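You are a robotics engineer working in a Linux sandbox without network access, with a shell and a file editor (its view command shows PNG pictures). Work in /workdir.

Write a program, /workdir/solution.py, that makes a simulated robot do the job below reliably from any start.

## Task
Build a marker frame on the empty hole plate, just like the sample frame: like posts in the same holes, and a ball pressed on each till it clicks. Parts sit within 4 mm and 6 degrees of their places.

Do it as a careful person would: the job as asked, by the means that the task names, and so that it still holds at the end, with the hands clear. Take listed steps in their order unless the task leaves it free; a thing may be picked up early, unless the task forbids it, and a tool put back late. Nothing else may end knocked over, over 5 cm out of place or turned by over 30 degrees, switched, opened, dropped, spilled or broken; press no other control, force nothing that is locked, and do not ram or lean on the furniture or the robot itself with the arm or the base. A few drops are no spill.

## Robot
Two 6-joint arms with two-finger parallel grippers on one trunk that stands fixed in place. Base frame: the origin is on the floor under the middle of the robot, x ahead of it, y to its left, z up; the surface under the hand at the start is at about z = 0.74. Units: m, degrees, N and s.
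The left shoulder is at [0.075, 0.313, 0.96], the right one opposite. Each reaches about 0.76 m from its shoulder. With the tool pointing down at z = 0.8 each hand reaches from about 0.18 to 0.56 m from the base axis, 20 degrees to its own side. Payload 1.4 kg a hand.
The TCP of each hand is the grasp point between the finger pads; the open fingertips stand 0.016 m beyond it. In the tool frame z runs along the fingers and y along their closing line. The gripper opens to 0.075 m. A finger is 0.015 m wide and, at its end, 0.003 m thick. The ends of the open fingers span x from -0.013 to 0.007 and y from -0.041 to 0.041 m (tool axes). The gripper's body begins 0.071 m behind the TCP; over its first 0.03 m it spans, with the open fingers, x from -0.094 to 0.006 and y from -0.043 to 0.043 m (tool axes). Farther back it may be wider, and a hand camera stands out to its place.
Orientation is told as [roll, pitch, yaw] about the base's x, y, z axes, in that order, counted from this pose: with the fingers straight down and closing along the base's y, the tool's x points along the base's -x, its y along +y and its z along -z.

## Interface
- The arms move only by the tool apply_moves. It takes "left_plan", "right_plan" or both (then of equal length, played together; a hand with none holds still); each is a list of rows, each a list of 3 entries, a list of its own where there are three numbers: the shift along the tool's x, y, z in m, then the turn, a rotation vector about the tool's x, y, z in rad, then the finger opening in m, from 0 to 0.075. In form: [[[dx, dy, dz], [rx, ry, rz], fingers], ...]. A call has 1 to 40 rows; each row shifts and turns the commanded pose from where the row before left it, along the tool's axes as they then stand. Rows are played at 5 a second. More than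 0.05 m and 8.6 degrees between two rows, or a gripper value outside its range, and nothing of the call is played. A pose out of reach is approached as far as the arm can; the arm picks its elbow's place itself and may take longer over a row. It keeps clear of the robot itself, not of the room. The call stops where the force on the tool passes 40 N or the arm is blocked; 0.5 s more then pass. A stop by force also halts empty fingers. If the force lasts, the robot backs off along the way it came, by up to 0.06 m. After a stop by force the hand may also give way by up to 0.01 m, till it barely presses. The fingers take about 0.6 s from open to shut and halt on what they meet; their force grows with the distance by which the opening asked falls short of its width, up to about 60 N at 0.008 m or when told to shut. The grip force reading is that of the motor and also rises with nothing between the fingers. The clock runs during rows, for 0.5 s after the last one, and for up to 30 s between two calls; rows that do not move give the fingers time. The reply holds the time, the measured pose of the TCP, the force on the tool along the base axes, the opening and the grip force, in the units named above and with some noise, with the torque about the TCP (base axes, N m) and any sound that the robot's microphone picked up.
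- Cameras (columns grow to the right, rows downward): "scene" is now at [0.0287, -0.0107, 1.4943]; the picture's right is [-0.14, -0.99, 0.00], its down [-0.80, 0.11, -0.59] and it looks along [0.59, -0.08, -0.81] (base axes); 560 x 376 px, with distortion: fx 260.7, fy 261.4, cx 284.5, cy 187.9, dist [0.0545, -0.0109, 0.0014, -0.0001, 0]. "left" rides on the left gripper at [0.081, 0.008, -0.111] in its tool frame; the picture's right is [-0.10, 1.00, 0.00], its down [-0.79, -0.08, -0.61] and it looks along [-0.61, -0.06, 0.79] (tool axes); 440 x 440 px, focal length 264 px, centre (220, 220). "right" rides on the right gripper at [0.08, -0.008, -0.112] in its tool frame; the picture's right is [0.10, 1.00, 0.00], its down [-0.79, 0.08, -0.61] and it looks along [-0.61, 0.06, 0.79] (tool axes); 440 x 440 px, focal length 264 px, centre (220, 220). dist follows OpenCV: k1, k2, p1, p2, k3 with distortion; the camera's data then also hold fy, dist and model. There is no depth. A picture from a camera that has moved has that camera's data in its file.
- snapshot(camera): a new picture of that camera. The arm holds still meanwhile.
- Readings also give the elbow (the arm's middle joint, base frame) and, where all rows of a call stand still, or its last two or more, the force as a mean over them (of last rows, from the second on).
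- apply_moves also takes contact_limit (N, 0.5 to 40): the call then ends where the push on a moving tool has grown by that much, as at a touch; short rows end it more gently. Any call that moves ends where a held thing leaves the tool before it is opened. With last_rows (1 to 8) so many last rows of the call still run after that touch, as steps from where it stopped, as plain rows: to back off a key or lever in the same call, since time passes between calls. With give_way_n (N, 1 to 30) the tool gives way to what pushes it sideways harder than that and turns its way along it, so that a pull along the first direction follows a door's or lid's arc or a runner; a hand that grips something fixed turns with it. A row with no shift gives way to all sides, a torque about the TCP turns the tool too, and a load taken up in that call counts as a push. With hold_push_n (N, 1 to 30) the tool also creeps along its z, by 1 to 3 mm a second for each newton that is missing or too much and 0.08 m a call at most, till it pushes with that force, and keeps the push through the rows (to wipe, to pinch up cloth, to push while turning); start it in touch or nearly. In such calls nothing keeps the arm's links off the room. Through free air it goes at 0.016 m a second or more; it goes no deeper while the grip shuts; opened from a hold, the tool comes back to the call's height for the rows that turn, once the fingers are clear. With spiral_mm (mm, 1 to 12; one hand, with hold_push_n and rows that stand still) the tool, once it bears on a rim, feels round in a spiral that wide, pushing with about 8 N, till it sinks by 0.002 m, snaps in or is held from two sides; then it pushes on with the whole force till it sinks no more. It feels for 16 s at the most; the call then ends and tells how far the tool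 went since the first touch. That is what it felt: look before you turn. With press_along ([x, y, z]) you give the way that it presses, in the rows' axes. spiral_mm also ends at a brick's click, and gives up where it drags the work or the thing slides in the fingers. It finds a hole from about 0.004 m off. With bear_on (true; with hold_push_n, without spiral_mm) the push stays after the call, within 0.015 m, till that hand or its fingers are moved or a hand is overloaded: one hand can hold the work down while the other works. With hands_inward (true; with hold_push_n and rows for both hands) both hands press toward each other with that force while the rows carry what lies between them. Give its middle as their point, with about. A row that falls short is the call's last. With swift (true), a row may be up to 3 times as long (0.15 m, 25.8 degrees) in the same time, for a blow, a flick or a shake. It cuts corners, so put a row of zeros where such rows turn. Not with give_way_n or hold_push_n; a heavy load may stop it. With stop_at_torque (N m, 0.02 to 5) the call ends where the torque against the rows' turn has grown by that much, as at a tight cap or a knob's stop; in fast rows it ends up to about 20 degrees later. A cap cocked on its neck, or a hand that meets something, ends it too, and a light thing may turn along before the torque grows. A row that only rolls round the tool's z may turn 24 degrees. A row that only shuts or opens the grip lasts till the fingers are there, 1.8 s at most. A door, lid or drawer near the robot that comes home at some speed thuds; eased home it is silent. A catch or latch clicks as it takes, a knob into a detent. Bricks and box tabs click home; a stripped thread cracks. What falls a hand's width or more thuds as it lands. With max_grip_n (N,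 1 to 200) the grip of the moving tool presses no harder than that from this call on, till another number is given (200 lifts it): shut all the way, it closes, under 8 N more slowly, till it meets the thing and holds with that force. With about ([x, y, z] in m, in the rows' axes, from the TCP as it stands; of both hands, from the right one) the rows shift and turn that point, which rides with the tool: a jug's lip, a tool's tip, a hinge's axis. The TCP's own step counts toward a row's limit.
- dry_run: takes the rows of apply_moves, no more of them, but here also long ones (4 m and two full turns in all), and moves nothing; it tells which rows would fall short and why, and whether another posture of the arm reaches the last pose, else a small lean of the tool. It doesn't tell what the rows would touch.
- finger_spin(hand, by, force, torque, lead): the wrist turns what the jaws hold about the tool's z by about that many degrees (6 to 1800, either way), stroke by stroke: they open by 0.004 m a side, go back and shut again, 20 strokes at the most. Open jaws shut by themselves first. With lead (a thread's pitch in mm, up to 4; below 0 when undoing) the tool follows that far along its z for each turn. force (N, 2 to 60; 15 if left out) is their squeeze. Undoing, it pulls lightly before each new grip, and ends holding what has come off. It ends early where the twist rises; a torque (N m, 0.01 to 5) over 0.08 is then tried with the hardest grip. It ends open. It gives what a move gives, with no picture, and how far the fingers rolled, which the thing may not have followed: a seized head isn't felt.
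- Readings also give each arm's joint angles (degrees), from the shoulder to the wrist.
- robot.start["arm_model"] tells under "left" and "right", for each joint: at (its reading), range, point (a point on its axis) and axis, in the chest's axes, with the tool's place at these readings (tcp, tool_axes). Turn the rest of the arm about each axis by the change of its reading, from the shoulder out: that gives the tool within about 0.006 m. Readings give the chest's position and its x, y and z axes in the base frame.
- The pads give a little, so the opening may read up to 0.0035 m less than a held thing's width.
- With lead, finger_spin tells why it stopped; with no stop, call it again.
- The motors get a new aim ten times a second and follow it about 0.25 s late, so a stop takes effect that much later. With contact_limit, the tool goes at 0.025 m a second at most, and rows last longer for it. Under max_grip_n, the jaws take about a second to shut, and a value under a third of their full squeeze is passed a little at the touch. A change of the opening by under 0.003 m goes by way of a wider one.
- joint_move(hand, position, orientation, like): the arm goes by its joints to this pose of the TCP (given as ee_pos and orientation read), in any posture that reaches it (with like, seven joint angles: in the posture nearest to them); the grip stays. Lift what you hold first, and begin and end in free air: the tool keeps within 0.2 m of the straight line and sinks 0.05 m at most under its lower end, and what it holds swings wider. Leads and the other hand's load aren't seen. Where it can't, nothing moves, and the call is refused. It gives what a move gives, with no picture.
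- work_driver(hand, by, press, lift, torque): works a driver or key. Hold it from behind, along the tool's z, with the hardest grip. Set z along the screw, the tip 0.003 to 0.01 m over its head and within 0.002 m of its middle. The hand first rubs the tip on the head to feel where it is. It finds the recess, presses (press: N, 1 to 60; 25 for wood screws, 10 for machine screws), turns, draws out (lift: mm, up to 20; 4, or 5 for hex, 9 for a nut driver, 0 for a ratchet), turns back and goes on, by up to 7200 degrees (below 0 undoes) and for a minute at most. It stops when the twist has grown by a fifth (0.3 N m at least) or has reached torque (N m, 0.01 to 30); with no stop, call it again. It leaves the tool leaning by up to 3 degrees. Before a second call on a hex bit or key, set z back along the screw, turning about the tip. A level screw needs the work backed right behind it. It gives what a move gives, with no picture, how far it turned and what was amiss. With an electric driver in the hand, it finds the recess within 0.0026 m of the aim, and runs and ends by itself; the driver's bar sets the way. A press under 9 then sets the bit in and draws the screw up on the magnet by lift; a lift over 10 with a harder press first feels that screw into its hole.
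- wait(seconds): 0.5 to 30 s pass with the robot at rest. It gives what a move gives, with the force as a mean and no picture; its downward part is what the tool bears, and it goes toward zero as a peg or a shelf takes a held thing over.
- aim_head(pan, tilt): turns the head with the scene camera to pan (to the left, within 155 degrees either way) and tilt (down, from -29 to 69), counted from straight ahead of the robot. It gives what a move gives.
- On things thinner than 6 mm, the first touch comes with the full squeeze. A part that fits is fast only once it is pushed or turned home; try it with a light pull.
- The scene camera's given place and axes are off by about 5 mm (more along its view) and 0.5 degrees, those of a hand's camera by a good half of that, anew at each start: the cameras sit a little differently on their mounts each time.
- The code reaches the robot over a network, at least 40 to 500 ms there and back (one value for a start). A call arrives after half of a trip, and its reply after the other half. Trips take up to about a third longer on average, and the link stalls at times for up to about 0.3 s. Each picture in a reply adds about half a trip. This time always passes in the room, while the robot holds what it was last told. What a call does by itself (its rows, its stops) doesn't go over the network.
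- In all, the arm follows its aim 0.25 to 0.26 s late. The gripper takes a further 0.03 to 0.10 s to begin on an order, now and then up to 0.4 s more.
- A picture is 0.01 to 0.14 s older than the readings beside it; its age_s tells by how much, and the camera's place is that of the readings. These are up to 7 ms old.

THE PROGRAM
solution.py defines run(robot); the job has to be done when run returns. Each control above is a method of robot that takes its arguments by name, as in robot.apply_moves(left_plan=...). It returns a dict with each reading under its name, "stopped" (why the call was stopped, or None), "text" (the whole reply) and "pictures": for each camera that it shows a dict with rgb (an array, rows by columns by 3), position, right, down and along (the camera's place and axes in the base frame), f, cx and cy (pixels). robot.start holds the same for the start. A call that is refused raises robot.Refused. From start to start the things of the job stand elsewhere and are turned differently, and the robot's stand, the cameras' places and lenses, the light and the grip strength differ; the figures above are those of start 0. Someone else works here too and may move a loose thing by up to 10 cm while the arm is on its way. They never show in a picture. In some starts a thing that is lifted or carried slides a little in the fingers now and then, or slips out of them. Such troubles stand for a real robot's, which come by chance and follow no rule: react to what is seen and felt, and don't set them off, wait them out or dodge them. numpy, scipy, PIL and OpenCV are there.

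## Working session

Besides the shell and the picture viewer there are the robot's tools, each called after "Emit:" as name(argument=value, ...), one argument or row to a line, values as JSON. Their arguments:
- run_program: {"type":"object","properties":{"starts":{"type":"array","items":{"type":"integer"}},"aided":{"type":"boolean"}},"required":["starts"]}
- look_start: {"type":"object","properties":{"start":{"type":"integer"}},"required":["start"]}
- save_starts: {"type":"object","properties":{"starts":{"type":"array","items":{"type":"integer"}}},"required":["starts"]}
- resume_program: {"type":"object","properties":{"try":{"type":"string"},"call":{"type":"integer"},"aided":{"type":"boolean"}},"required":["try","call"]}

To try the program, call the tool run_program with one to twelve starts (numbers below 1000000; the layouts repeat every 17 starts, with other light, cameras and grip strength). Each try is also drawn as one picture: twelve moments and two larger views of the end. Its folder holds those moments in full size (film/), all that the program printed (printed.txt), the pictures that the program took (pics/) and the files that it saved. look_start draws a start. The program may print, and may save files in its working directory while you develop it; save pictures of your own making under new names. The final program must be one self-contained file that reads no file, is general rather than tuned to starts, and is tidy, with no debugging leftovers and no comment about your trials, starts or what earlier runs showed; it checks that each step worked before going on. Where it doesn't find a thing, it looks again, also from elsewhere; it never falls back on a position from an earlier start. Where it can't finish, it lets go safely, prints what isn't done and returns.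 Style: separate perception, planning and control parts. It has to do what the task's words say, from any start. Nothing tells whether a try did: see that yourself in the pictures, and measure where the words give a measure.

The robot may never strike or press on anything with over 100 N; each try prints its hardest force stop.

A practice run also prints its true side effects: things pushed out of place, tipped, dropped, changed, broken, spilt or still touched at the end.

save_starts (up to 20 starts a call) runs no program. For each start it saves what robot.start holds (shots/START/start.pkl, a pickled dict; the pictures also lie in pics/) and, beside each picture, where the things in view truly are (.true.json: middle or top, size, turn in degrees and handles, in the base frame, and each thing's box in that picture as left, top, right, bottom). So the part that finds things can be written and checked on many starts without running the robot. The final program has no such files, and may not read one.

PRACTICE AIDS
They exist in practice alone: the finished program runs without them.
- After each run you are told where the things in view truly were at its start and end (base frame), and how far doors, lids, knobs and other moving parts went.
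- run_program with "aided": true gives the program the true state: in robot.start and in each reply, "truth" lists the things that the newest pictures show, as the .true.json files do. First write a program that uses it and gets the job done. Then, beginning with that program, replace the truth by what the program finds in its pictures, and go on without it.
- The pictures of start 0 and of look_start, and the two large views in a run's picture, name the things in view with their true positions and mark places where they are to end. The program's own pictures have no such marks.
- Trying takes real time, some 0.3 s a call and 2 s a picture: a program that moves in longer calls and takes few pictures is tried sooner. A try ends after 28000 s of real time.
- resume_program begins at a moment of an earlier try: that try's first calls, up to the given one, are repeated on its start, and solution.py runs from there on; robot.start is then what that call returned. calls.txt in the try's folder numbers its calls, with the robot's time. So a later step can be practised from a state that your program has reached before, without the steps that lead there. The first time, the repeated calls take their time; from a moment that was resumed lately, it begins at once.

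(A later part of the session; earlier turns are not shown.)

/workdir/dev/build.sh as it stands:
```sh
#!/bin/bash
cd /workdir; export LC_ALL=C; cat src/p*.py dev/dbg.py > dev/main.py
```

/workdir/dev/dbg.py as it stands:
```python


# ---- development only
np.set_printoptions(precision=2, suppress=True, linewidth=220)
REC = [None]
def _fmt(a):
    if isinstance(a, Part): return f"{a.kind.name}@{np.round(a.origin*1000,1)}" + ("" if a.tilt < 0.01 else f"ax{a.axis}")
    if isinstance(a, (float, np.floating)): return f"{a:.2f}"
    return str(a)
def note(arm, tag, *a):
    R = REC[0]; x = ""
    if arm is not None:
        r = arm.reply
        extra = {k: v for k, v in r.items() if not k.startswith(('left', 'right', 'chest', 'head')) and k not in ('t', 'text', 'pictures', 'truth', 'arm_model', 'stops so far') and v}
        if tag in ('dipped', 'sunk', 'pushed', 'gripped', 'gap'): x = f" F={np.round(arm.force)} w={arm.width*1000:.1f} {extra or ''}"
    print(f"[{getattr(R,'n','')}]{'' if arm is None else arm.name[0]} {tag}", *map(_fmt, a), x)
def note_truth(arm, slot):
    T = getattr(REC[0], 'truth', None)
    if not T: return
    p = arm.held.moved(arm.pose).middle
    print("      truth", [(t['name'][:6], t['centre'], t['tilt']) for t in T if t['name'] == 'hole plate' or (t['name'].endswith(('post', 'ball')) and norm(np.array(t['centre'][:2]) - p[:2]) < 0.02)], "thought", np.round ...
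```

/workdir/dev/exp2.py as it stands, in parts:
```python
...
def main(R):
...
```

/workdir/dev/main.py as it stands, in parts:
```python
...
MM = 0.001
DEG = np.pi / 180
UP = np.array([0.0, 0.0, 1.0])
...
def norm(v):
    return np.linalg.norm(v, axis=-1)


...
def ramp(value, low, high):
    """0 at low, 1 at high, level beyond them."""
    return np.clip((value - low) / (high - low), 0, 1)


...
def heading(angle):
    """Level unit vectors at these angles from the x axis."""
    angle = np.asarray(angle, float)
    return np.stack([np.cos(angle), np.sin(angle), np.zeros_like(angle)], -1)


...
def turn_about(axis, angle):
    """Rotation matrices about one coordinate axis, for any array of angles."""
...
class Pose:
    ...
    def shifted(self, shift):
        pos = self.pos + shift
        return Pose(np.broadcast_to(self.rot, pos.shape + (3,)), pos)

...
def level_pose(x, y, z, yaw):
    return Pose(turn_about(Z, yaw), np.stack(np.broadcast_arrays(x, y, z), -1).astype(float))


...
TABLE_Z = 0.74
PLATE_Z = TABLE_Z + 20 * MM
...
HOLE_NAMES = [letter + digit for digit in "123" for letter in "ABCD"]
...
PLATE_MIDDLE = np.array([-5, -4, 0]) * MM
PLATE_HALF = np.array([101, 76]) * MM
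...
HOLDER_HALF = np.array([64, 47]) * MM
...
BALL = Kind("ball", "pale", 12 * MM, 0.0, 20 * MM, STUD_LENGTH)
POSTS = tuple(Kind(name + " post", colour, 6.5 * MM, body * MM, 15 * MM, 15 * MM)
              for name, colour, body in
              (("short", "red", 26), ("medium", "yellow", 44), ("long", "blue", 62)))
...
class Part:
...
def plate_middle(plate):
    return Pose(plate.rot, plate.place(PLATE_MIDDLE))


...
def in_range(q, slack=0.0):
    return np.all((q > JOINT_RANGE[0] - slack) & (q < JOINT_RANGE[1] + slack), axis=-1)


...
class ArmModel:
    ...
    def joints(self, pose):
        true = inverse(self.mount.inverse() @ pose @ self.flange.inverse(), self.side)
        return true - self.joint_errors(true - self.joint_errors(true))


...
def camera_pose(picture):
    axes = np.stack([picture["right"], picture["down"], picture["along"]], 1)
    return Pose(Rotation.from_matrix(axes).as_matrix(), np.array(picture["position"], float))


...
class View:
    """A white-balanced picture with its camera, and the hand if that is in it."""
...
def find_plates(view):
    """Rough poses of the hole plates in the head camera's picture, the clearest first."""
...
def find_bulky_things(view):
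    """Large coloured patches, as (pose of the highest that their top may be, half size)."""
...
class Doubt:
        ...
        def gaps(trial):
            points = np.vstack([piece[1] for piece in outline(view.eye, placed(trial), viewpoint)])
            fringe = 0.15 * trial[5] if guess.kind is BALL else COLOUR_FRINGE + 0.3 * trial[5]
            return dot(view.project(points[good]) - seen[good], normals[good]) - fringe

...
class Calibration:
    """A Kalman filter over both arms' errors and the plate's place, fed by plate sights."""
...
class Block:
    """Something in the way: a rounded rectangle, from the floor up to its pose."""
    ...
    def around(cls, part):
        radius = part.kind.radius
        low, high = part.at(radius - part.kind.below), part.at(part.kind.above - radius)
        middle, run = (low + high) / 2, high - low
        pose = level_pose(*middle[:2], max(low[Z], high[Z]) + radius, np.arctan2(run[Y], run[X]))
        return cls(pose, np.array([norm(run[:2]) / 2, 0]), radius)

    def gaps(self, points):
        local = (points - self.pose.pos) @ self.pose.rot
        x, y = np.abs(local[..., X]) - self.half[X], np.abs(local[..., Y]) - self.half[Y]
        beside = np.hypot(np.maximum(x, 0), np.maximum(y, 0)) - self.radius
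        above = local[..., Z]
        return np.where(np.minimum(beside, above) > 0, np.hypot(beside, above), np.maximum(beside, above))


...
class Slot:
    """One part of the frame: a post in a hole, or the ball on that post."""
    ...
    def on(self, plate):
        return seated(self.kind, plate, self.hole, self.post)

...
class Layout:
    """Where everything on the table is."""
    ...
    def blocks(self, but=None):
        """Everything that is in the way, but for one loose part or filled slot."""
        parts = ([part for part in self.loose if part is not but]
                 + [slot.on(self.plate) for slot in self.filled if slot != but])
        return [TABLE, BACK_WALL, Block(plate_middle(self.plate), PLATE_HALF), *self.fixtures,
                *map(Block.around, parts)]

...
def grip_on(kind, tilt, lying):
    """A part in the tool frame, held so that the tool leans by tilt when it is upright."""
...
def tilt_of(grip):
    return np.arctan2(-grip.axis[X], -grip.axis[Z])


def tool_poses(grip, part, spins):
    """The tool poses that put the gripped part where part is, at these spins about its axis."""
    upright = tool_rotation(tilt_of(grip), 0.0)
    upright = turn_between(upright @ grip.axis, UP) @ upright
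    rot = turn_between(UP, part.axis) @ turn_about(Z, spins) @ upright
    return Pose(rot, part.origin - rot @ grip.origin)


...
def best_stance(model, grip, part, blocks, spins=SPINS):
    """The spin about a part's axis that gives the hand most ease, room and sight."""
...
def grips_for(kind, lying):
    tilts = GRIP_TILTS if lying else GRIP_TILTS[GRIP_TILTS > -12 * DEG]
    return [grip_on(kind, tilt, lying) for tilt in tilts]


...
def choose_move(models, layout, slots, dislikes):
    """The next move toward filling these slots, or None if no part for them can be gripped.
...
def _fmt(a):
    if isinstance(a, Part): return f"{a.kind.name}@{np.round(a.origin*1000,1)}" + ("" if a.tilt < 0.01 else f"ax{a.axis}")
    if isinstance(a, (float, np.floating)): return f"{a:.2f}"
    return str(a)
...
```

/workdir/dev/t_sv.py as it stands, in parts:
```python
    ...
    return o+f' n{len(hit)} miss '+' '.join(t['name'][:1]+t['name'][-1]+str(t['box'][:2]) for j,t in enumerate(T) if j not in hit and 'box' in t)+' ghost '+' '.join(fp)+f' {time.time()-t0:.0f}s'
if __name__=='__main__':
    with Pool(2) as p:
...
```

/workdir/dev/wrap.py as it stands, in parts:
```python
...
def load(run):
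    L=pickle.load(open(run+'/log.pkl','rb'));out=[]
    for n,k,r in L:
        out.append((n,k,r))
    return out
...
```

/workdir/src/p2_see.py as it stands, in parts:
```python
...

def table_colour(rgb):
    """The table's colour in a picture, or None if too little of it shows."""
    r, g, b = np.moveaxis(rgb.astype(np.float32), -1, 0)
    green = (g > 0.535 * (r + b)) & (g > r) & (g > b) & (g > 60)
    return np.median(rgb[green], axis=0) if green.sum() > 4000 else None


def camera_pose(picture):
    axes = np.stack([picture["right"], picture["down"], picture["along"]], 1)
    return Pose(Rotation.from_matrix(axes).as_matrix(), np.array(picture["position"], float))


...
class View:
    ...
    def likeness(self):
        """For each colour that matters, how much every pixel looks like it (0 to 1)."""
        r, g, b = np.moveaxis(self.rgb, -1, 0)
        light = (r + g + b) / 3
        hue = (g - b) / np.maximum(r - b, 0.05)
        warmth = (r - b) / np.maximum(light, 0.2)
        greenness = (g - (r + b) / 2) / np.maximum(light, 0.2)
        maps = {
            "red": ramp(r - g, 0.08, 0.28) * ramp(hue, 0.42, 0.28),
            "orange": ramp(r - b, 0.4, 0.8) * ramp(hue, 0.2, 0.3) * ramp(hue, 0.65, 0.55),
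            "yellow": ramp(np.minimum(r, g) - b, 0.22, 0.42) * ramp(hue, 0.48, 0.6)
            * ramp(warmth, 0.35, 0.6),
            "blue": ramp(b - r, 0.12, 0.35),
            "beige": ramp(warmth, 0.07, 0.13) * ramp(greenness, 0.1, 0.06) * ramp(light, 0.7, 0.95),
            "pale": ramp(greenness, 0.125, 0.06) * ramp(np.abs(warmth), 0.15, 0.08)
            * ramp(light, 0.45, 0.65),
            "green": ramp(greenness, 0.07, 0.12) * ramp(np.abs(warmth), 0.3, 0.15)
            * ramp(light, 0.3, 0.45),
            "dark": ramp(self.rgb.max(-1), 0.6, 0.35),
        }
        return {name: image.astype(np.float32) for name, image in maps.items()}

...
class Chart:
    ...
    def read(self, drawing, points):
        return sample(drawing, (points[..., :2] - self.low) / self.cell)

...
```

View /workdir/dev/v/m.png

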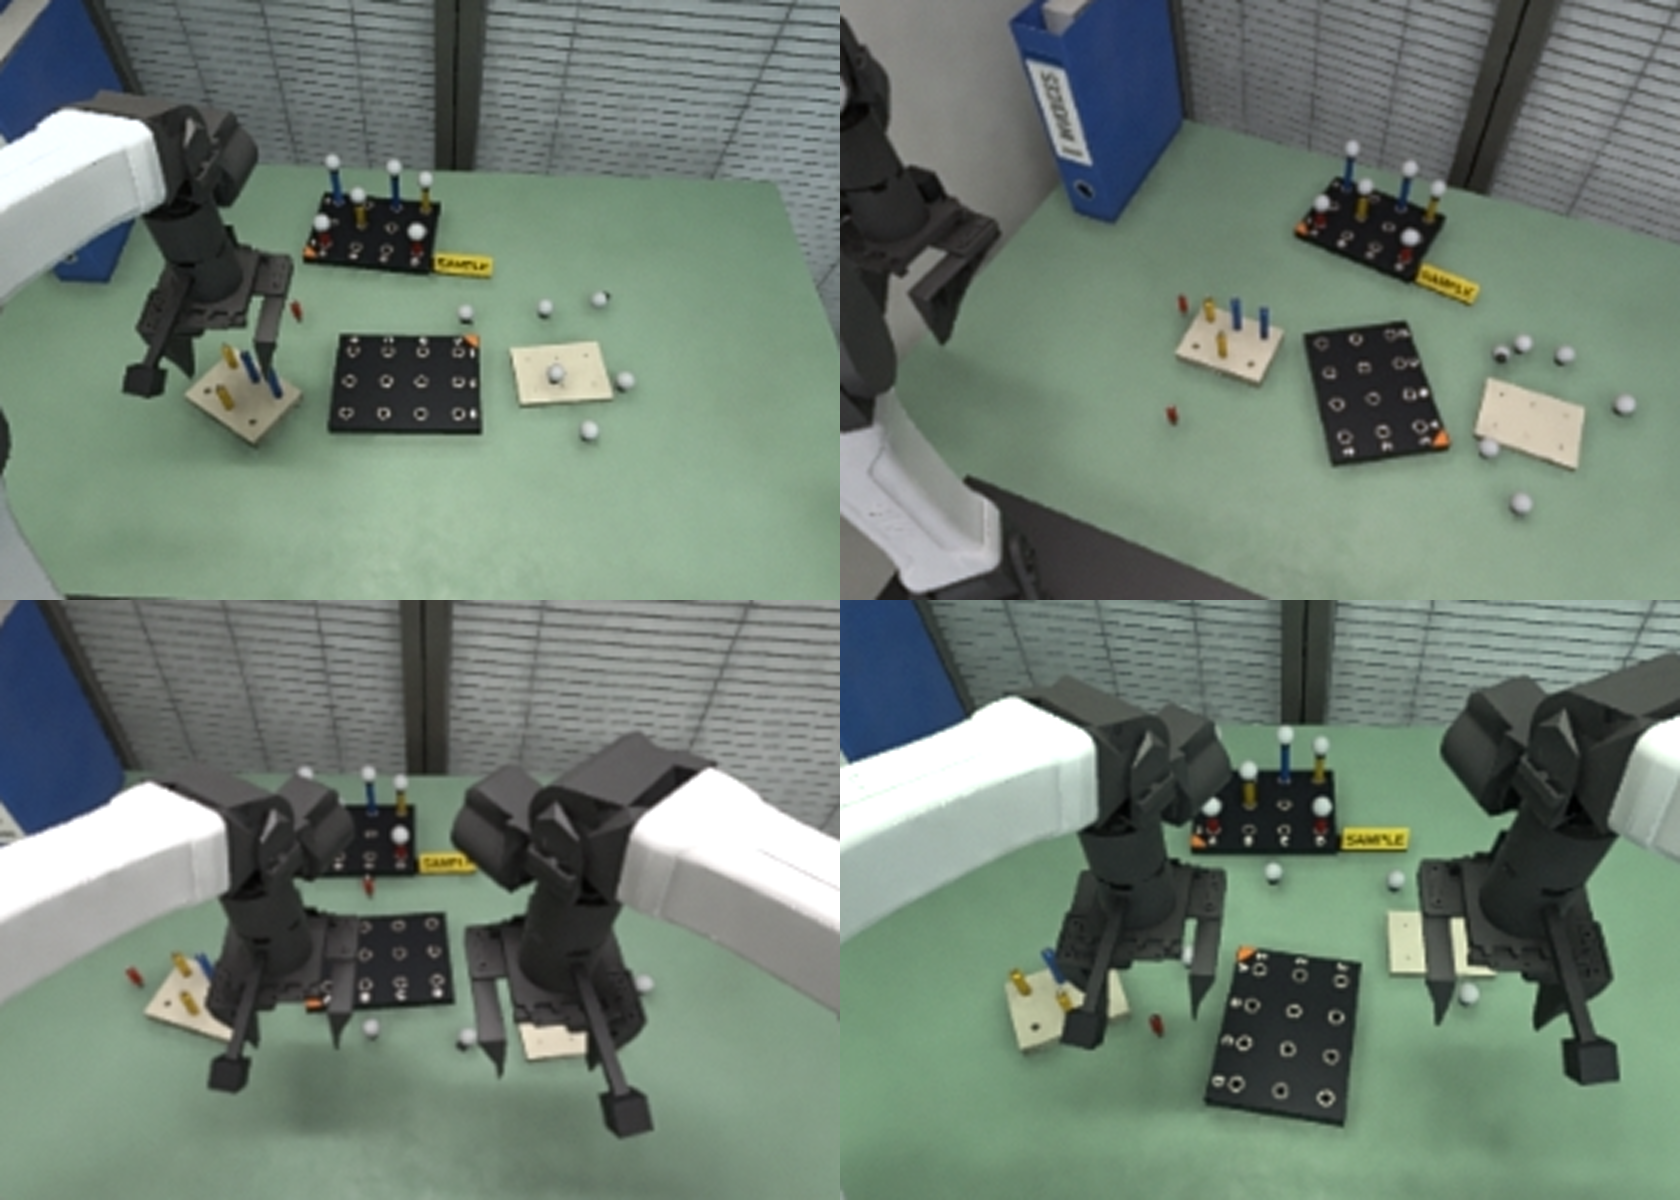

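```bash
cd /workdir; python3 - <<'E'
import re
s=open('src/p2_see.py').read()
old=s[s.index('def table_colour'):s.index('def camera_pose')]
new='''def table_colour(rgb):
    """The table's colour in a picture: that of its greenest large area."""
    smooth = cv2.blur(rgb.astype(np.float32), (5, 5))
    r, g, b = np.moveaxis(smooth, -1, 0)
    greenness = g / (r + b + 1) * (g > 60)
    return np.median(smooth[np.abs(greenness - np.percentile(greenness, 92)) < 0.015], axis=0)


'''
s=s.replace(old,new)
old=s[s.index('        warmth = (r - b)'):s.index('            "beige"')]
new='''        scale = np.maximum(light, 0.3)
        warmth, greenness = (r - b) / scale, (g - (r + b) / 2) / scale
        maps = {
            "red": ramp((r - g) / scale, 0.05, 0.4) * ramp(hue, 0.55, 0.35) * ramp(r, 1.15, 0.95),
            "orange": ramp(r - b, 0.4, 0.8) * ramp(hue, 0.2, 0.3) * ramp(hue, 0.65, 0.55),
            "yellow": ramp(warmth, 0.35, 0.65) * ramp(hue, 0.48, 0.6) * ramp(light, 0.12, 0.25),
            "blue": ramp(-warmth, 0.12, 0.5),
'''
s=s.replace(old,new)
open('src/p2_see.py','w').write(s)
E
bash dev/build.sh; python3 dev/t_sv.py | sed 's/ghost.*/&/' | python3 -c "
import sys,re
for l in sys.stdin:
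    l=re.sub(r'b\[[^]]*\] ?','b',l.strip());print(l)"; python3 - <<'E'
import sys,pickle;sys.path.insert(0,'/workdir/dev')
from rp import *
o=[]
for i in range(57):
    s=pickle.load(open(f'shots/{i}/start.pkl','rb'))
    for c in ('left','right'):
        rgb=s['pictures'][c]['rgb'];t=table_colour(rgb);o.append(t[1]/(t[0]+t[2]))
print(np.sort(o)[[0,1,2,3,5,10,50,100,-1]]*100)
E
```

```text
0 pl2 ho2 bu2 /OK n12 miss  ghost s[0.68 0.23] 5s
1 pl1 ho1 bu1
2 pl2 ho1 bu2 /A1sD1sB2mC3lD3m n8 miss  ghost bbbb3s
3 pl2 ho1 bu2 /OK n11 miss  ghost b8s
4 pl2 ho1 bu1 /OK n10 miss  ghost s[0.76 0.17] bbbbb4s
5 pl2 ho1 bu2 /A1sD1sB2mC3lD3m n6 miss  ghost bbbb3s
6 pl2 ho1 bu2 OK/ n8 miss  ghost s[0.72 0.16] bb2s
7 pl2 ho1 bu3 /OK n9 miss lt[227, 155] ghost s[0.75 0.14] b5s
8 pl2 ho1 bu2 /OK n9 miss ml[364, 230] ghost s[0.48 0.05] 7s
9 pl2 ho0 bu1 /A1sB2mA3lC3l n6 miss ml[351, 242] ghost bbb3s
10 pl2 ho2 bu2 /OK n12 miss  ghost  4s
11 pl2 ho2 bu3 /OK n12 miss  ghost s[0.47 0.16] 3s
12 pl2 ho2 bu2 /A1sD1sB2mC3lD3m n6 miss  ghost s[0.71 0.04] s[0.48 0.08] bbb3s
13 pl2 ho1 bu3 /OK n11 miss  ghost s[ 0.37 -0.06] b3s
14 pl2 ho1 bu2 /OK n11 miss  ghost s[ 0.48 -0.01] b6s
15 pl2 ho2 bu2 /OK n12 miss  ghost s[0.73 0.25] s[ 0.44 -0.03] 4s
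16 pl2 ho2 bu3 /OK n12 miss  ghost s[0.46 0.1 ] 7s
17 pl2 ho1 bu2 /OK n10 miss ml[295, 133] ghost bb6s
18 pl2 ho1 bu2 /OK n10 miss  ghost s[ 0.4  -0.17] bbb7s
19 pl1 ho0 bu2
20 pl2 ho1 bu2 /OK n9 miss ml[380, 167] ghost s[ 0.31 -0.15] 8s
21 pl2 ho2 bu2 /OK n12 miss  ghost s[ 0.72 -0.02] 3s
22 pl2 ho2 bu2 /OK n12 miss  ghost s[0.7  0.24] s[0.45 0.17] b3s
23 pl2 ho0 bu2 /D1sB2mA3lC3lD3m n6 miss  ghost bbb3s
24 pl2 ho2 bu2 /OK n12 miss  ghost s[0.5  0.09] s[0.73 0.14] b6s
25 pl2 ho2 bu2 /OK n12 miss  ghost s[0.48 0.04] 6s
26 pl1 ho1 bu1
27 pl2 ho1 bu3 /OK n10 miss lt[220, 186] ghost s[0.71 0.24] bbb4s
28 pl2 ho2 bu2 /OK n10 miss  ghost s[0.7  0.17] s[0.48 0.15] 3s
29 pl2 ho2 bu2 /OK n11 miss ml[348, 116] ghost b7s
30 pl2 ho1 bu2 /A1sD1sB2mA3lC3l n10 miss  ghost s[ 0.37 -0.07] bbbb5s
31 pl2 ho1 bu2 /OK n11 miss  ghost s[0.66 0.04] bbbbbb7s
32 pl2 ho2 bu2 /OK n12 miss  ghost s[0.73 0.26] s[ 0.44 -0.02] 2s
33 pl2 ho2 bu2 /OK n12 miss  ghost  7s
34 pl2 ho2 bu2 /OK n12 miss  ghost s[0.39 0.05] 5s
35 pl2 ho2 bu2 /OK n11 miss  ghost bbb6s
36 pl2 ho0 bu2 /OK n10 miss  ghost s[0.67 0.12] bbbbb3s
37 pl2 ho1 bu2 /OK n10 miss  ghost s[ 0.3  -0.16] 8s
38 pl2 ho2 bu2 /OK n12 miss  ghost  3s
39 pl1 ho1 bu2
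40 pl2 ho2 bu2 /OK n12 miss  ghost s[0.72 0.16] s[0.49 0.13] 4s
41 pl2 ho1 bu3 /OK n9 miss lt[201, 183] ghost s[0.75 0.15] b4s
42 pl2 ho0 bu2 D1sC3lD3m/ n5 miss ml[350, 174] ghost bbbbbb4s
43 pl1 ho1 bu1
44 pl2 ho2 bu2 /OK n12 miss  ghost s[ 0.55 -0.01] s[0.71 0.24] 5s
45 pl2 ho2 bu2 /OK n11 miss  ghost s[0.47 0.16] bbb3s
46 pl2 ho1 bu3 /OK n8 miss lt[192, 204] ml[325, 190] ghost bbbbbbb4s
47 pl2 ho1 bu2 /OK n11 miss  ghost s[ 0.37 -0.07] s[0.76 0.17] bbbbbb5s
48 pl1 ho1 bu2 OK
49 pl2 ho2 bu2 /OK n12 miss  ghost s[0.73 0.26] s[ 0.45 -0.02] 3s
50 pl2 ho1 bu2 /OK n9 miss  ghost s[0.45 0.09] b7s
51 pl2 ho1 bu2 /OK n10 miss  ghost b4s
52 pl2 ho2 bu2 /OK n10 miss  ghost s[ 0.68 -0.03] s[ 0.38 -0.17] b7s
53 pl1 ho2 bu2
54 pl1 ho1 bu2
55 pl2 ho2 bu2 /OK n12 miss  ghost s[0.77 0.18] 4s
56 pl0 ho1 bu2
[56.3  57.27 57.77 57.8  57.91 58.05 59.24 60.44 61.61]
```

```bash
cd /workdir; cat dev/t_choice.py; python3 - <<'E'
import json,glob
for i in range(17):
    T={}
    for j in (i,i+17,i+34,i+51):
        for f in glob.glob(f'shots/{j}/pics/*.true.json'):
            for t in json.load(open(f))['things']:
                T[(t['name'],round(t['centre'][0],2),round(t['centre'][1],2))]=t
    print(i,len(T),[(t['name'][:2],t['centre'][:2],round(t['yaw'])) for t in T.values() if t['name']=='hole plate'][:4],[(t['name'][:6],t['tilt']) for t in T.values() if t['tilt']>5])
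E
```

```text
import sys,time;sys.path.insert(0,'/workdir/dev')
from rp import *
R=main.REC[0]=wrap.Rec(None,rundir('010'))
j=Job(R)
with contextlib.redirect_stdout(io.StringIO()): j.prepare()
L=j.layout
while True:
    slots=[s for s in j.slots if s not in L.filled];slots=[s for s in slots if s.kind is not BALL] or slots
    if not slots:break
    t=time.time();m=choose_move(j.calibration.models,L,slots,lambda a,b:0)
    note(None,'MOVE',m.side,m.part,str(m.slot),tilt_of(m.grip)/DEG,m.cost,m.direct,time.time()-t)
    L=replace(L,loose=tuple(p for p in L.loose if p is not m.part),filled=L.filled|{m.slot})
t=time.time();print(choose_spot(j.calibration.models,m.side,m.grip,L,m.slot),time.time()-t)
0 15 [('ho', [0.501, 0.048], -36)] []
1 15 [('ho', [0.435, -0.064], 37)] [('marker', 149)]
2 15 [('ho', [0.395, 0.0], 173)] []
3 15 [('ho', [0.406, -0.125], -14)] [('marker', 73)]
4 16 [('ho', [0.658, 0.059], 95)] []
5 15 [('ho', [0.531, 0.088], -85)] [('marker', 73)]
6 15 [('ho', [0.555, 0.048], -95)] []
7 15 [('ho', [0.431, 0.03], -178)] [('marker', 90)]
8 15 [('ho', [0.546, -0.042], -91)] []
9 15 [('ho', [0.459, 0.076], 0)] [('marker', 73)]
10 15 [('ho', [0.485, 0.077], 93)] [('marker', 73)]
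11 15 [('ho', [0.555, 0.087], -83)] []
12 15 [('ho', [0.54, 0.004], -89)] []
13 15 [('ho', [0.353, 0.034], 65)] []
14 15 [('ho', [0.553, -0.088], -89)] []
15 15 [('ho', [0.494, 0.068], 31)] [('marker', 119)]
16 15 [('ho', [0.534, 0.016], -90)] []
```

```bash
cd /workdir; cat > dev/t_choice.py <<'E'
import sys,time,json,pickle;sys.path.insert(0,'/workdir/dev')
from rp import *
from multiprocessing import Pool
cv2.setNumThreads(1)
PAT={0:0,3:0,5:1,11:1,8:2,10:2}
def truth_layout(i):
    T=[]
    for j in (i,i+17,i+34):
        for f in sorted(glob.glob(f'shots/{j}/pics/*.true.json')):
            for t in json.load(open(f))['things']:
                if not any(u['name']==t['name'] and norm(np.array(u['centre'])-t['centre'])<0.02 for u in T):T.append(t)
    for j in (i,i+17,i+34):
        P=pickle.load(open(f'shots/{j}/start.pkl','rb'))['pictures']['scene'];v=View(P,camera_pose(P),table_colour(P['rgb']))
        pl=[t for t in T if t['name']=='hole plate'][0]
        sa=[p for p in find_plates(v) if norm(p.pos-pl['centre'])>0.1]
        if sa:break
    sa=sa[0];yaw=pl['yaw']*DEG
    plate=level_pose(*(np.array(pl['centre'])-turn_about(Z,yaw)@PLATE_MIDDLE)[:2],PLATE_Z,yaw)
    slots=[Slot(k,h,POSTS[p]) for h,p in PAT.items() for k in (POSTS[p],BALL)]
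    ho=[level_pose(*t['centre'][:2],TABLE_Z+0.012,t['yaw']*DEG) for t in T if 'holder' in t['name']]
    fx=[Block(plate_middle(sa),PLATE_HALF),*[Block.around(s.on(sa)) for s in slots],*(Block(h.shifted(8*MM*UP),HOLDER_HALF) for h in ho),*(Block(*p) for p in find_bulky_things(v))]
    loose=[]
    for t in T:
        for k in POSTS+(BALL,):
            if t['name'].endswith(k.name):
                c=np.array(t['centre'])
                if k is BALL and t['tilt']>5: loose.append(Part(k,np.array([*c[:2],TABLE_Z+0.012]),heading(t['yaw']*DEG)*np.sin(73*DEG)+UP*np.cos(73*DEG)))
                else: loose.append(Part(k,c+UP*(4*MM if k is BALL else 3*MM-k.body/2)))
    return Layout(plate,tuple(fx),tuple(ho),tuple(loose),frozenset()),slots,sa
def one(i):
    L,S,sa=truth_layout(i);models=Calibration().models;o=f'{i} sample {sa.pos[:2]} '
    while True:
        slots=[s for s in S if s not in L.filled];slots=[s for s in slots if s.kind is not BALL] or slots
        if not slots:break
        m=choose_move(models,L,slots,lambda a,b:0)
        if m is None: o+='STUCK '+str(list(map(str,slots)));break
        o+=f"{'LR'[m.side<0]}{m.part.kind.name[0]}{HOLE_NAMES[m.slot.hole]}/{tilt_of(m.grip)/DEG:.0f}/{m.cost:.0f}{'' if m.direct else '*'} "
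        L=replace(L,loose=tuple(p for p in L.loose if p is not m.part),filled=L.filled|{m.slot})
    return o
if __name__=='__main__':
    with Pool(2) as p:
        for o in p.imap(one,list(map(int,sys.argv[1:])) or range(17)):print(o)
E
python3 dev/t_choice.py
```

```text
0 sample [0.78 0.17] LmD3/35/2 LsD1/30/2 LsA1/10/0 LlA3/10/0 LlC3/25/1 LmB2/10/0 LbD3/35/2 RbB2/25/1 LbC3/25/1 RbD1/25/1 RbA3/35/3 RbA1/15/1 
1 sample [ 0.78 -0.12] LsD1/50/6 LsA1/25/1 LmB2/15/0 LmD3/10/1 LlC3/15/1 LlA3/20/0 LbC3/40/3 RbA1/10/0 RbA3/10/0 RbD1/30/2 STUCK ['ball at B2', 'ball at D3']
2 sample [0.77 0.03] LmD3/5/1 LsA1/25/1 LsD1/10/0 LlC3/10/0 LlA3/20/0 LmB2/10/0 RbA1/30/2 RbC3/10/0 LbD1/10/0 RbB2/10/0 RbA3/15/1 LbD3/40/3 
3 sample [ 0.79 -0.12] RsD1/20/1 LsA1/25/1 RlC3/20/0 LlA3/10/0 RmD3/20/0 LmB2/20/0 RbD3/10/0 RbB2/10/0 RbC3/25/1 LbA1/40/3 RbA3/40/3 STUCK ['ball at D1']
4 sample [0.85 0.09] LmB2/45/4 LmD3/25/1 LlA3/40/3 LlC3/30/1 LsD1/45/4 LsA1/15/27* LbB2/45/5 RbC3/50/6 RbA3/40/4 LbD1/50/6 STUCK ['ball at A1', 'ball at D3']
5 sample [0.77 0.14] LmD3/35/2 LsA1/10/0 LsD1/40/3 LlC3/30/1 LlA3/20/1 LmB2/15/0 LbB2/15/1 RbD3/40/4 RbD1/20/1 RbA1/40/3 RbC3/45/7 STUCK ['ball at A3']
6 sample [0.79 0.06] LmD3/40/4 LsA1/10/0 LmB2/25/1 LsD1/25/1 LlC3/40/3 LlA3/30/1 RbD3/35/3 LbA1/10/0 LbB2/25/1 RbC3/45/5 RbD1/15/2 STUCK ['ball at A3']
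7 sample [0.79 0.04] LsA1/10/0 LsD1/10/0 LmB2/15/0 LlA3/25/1 LlC3/20/1 LmD3/20/0 RbA1/30/2 RbB2/25/1 RbC3/10/1 RbD3/15/1 RbA3/20/1 STUCK ['ball at D1']
8 sample [ 0.78 -0.  ] RlC3/40/2 LsD1/35/2 LsA1/15/0 RmD3/45/4 LlA3/35/2 LmB2/30/1 RbD3/30/2 RbD1/10/0 LbA1/15/1 LbA3/40/3 RbB2/30/2 STUCK ['ball at C3']
9 sample [ 0.81 -0.  ] LsD1/45/5 LmD3/15/0 LsA1/35/2 LlC3/20/1 LlA3/15/0 LmB2/15/0 LbC3/10/0 RbB2/20/1 RbA3/25/1 RbA1/10/1 RbD1/45/5 STUCK ['ball at D3']
10 sample [0.78 0.15] LmD3/10/0 LsD1/15/0 LmB2/15/0 LlC3/10/0 LlA3/10/0 LsA1/25/1 RbD3/35/3 RbB2/25/1 RbA1/30/2 RbA3/10/2 RbC3/-25/10 STUCK ['ball at D1']
11 sample [0.76 0.08] LmD3/40/3 LsD1/20/1 LsA1/10/0 LmB2/20/0 LlC3/35/2 LlA3/25/1 LbC3/35/3 LbA1/10/0 RbD1/30/2 LbA3/30/2 RbD3/45/5 RbB2/45/6 
12 sample [ 0.8  -0.04] RlC3/35/2 LsD1/40/3 RsA1/40/3 LlA3/30/1 LmB2/25/1 RmD3/40/3 RbD3/30/2 RbC3/40/4 RbB2/30/2 RbA1/30/2 LbA3/35/2 RbD1/10/4 
13 sample [0.8  0.08] LmD3/15/0 LsD1/25/1 LsA1/10/0 LmB2/10/0 LlA3/10/0 LlC3/10/0 LbC3/30/2 RbB2/40/4 RbA1/10/0 RbA3/10/0 LbD1/15/1 RbD3/15/1 
14 sample [ 0.75 -0.04] RsD1/10/0 LmB2/40/3 LlA3/40/3 RmD3/45/4 RlC3/50/5 LsA1/60/12 RbC3/30/2 RbD1/5/1 RbA1/20/1 RbA3/40/3 RbB2/25/1 RbD3/30/3 
15 sample [0.79 0.15] LsD1/30/2 LmD3/15/0 LlA3/5/0 LlC3/10/0 LmB2/10/0 LsA1/15/1 RbD1/45/10 RbB2/35/2 LbC3/25/1 RbA1/10/1 RbA3/20/1 STUCK ['ball at D3']
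16 sample [ 0.78 -0.01] LmD3/45/4 LsA1/10/0 LmB2/25/1 LsD1/40/3 LlC3/40/3 LlA3/30/1 RbD3/30/2 RbD1/10/0 RbC3/40/3 RbA1/30/2 RbB2/30/2 LbA3/40/4 
```

```bash
cd /workdir; cat > /tmp/a.py <<'E'
import sys;sys.path.insert(0,'/workdir/dev')
from t_choice import *
models=Calibration().models
for i in (1,3,4,5,6,7,8,9,10,15):
    L,S,sa=truth_layout(i)
    for p in L.loose:
        c=[(best_stance(m,g,p,L.blocks(p)).cost,s,round(tilt_of(g)/DEG)) for s,m in models.items() for g in grips_for(p.kind,not p.upright)]
        f=[(best_stance(m,g,p,[TABLE]).cost,s,round(tilt_of(g)/DEG)) for s,m in models.items() for g in grips_for(p.kind,not p.upright)]
        if min(c)[0]>5: print(i,main._fmt(p),min(c),min(f),'near',sorted((round(float(b.gaps(p.origin))*1000),b.radius) for b in L.blocks(p))[1:3])
    print(i,len(L.loose),sum(p.kind is BALL for p in L.loose))
E
python3 /tmp/a.py
```

```text
1 ball@[ 483. -352.  772.] (1000.0, -1, -10) (np.float64(0.001209779576189198), -1, -5) near [(32, 0.0), (48, 0.012)]
1 ball@[ 520. -195.  752.]ax[0.46 0.84 0.29] (1000.0, -1, -55) (1000.0, -1, -55) near [(35, 0.0), (80, 0.0)]
1 12 6
3 ball@[ 666. -185.  752.]ax[ 0.96 -0.02  0.29] (1000.0, -1, -55) (1000.0, -1, -55) near [(58, 0.0), (86, 0.012)]
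3 12 6
4 ball@[ 459. -132.  772.] (1000.0, -1, -10) (np.float64(0.0012425412034100893), -1, 5) near [(32, 0.0), (83, 0.012)]
4 12 6
5 ball@[ 429. -232.  772.] (1000.0, -1, -10) (np.float64(9.647723293374069e-05), -1, 35) near [(32, 0.0), (67, 0.012)]
5 12 6
6 ball@[ 538. -133.  772.] (1000.0, -1, -10) (np.float64(0.00034698377223073447), -1, 15) near [(32, 0.0), (72, 0.012)]
6 12 6
7 ball@[487. -56. 752.]ax[0.15 0.94 0.29] (1000.0, -1, -55) (np.float64(3.551260617010763), 1, -35) near [(12, 0.0), (34, 0.0)]
7 12 6
8 ball@[ 521. -249.  772.] (1000.0, -1, -10) (np.float64(0.0021150515927934174), -1, 5) near [(32, 0.0), (74, 0.012)]
8 12 6
9 ball@[ 560. -212.  752.]ax[-0.46  0.84  0.29] (1000.0, -1, -55) (np.float64(2.9222433287305316), -1, 40) near [(17, 0.0), (90, 0.012)]
9 12 6
10 ball@[ 499. -127.  772.] (1000.0, -1, -10) (np.float64(0.0004438811998676599), -1, 15) near [(32, 0.0), (77, 0.012)]
10 12 6
15 ball@[ 642. -109.  760.] (np.float64(6.870984860849864), -1, 45) (np.float64(0.5925246022408415), -1, 50) near [(24, 0.012), (45, 0.012)]
15 ball@[614. -86. 752.]ax[-0.07 -0.95  0.29] (1000.0, -1, -55) (1000.0, -1, -55) near [(24, 0.012), (42, 0.0)]
15 12 6
```

```bash
cd /workdir; cat > /tmp/a.py <<'E'
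import sys;sys.path.insert(0,'/workdir/dev')
from t_choice import *
models=Calibration().models
def mintilt(part,lift):
    o=[]
    for s,m in models.items():
        ok=[t for t in range(-30,80,2) if (lambda P:(in_range(m.joints(P))&in_range(m.joints(P.shifted(lift*UP)),3*DEG)).any())(tool_poses(grip_on(part.kind,t*DEG,False),part,SPINS))]
        o.append(min(ok,default=99))
    return o
for i in range(17):
    L,S,sa=truth_layout(i)
    print(i,'picks',[(p.kind.name[0],np.round(p.origin[:2],2).tolist(),mintilt(p,0.075),mintilt(p,0.0)) for p in L.loose if min(mintilt(p,0.075))>36 and p.upright],'slots',[(s.kind.name[0]+HOLE_NAMES[s.hole],mintilt(s.on(L.plate),0.075),mintilt(s.on(L.plate),0.03)) for s in S if min(mintilt(s.on(L.plate),0.075))>40])
for d in np.arange(0.5,0.76,0.02):
    print(round(d,2),[mintilt(Part(k,np.array([0.06+d,0.3,z])),0.03)[0] for k,z in ((POSTS[0],0.76),(POSTS[2],0.76),(BALL,0.806),(BALL,0.842))])
E
python3 /tmp/a.py
```

```text
0 picks [] slots []
1 picks [('s', [0.7, 0.08], [48, 68], [46, 68])] slots []
2 picks [('b', [0.63, 0.02], [38, 42], [36, 42])] slots []
3 picks [] slots []
4 picks [('b', [0.69, -0.18], [99, 38], [99, 38])] slots [('sA1', [60, 58], [60, 58]), ('bA1', [62, 62], [62, 60]), ('sD1', [44, 99], [42, 99]), ('bD1', [46, 99], [44, 99]), ('mB2', [44, 52], [42, 50]), ('bB2', [46, 54], [44, 52])]
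5 picks [] slots []
6 picks [] slots []
7 picks [] slots []
8 picks [] slots []
9 picks [('s', [0.69, 0.19], [40, 99], [38, 99]), ('b', [0.64, 0.01], [42, 44], [42, 44])] slots []
10 picks [] slots []
11 picks [] slots []
12 picks [('s', [0.65, -0.08], [54, 38], [52, 34])] slots []
13 picks [('b', [0.65, -0.05], [50, 38], [50, 36])] slots []
14 picks [('s', [0.75, 0.14], [56, 99], [56, 99])] slots []
15 picks [] slots []
16 picks [] slots []
0.5 [-30, -30, -30, -30]
0.52 [-30, -30, -30, -30]
0.54 [-30, -30, -30, -30]
0.56 [-30, -30, 22, 24]
0.58 [24, 26, 26, 28]
0.6 [30, 30, 30, 32]
0.62 [34, 36, 34, 36]
0.64 [38, 40, 40, 42]
0.66 [44, 44, 44, 46]
0.68 [48, 50, 50, 52]
0.7 [54, 54, 56, 56]
0.72 [60, 60, 62, 62]
0.74 [70, 68, 70, 70]
```

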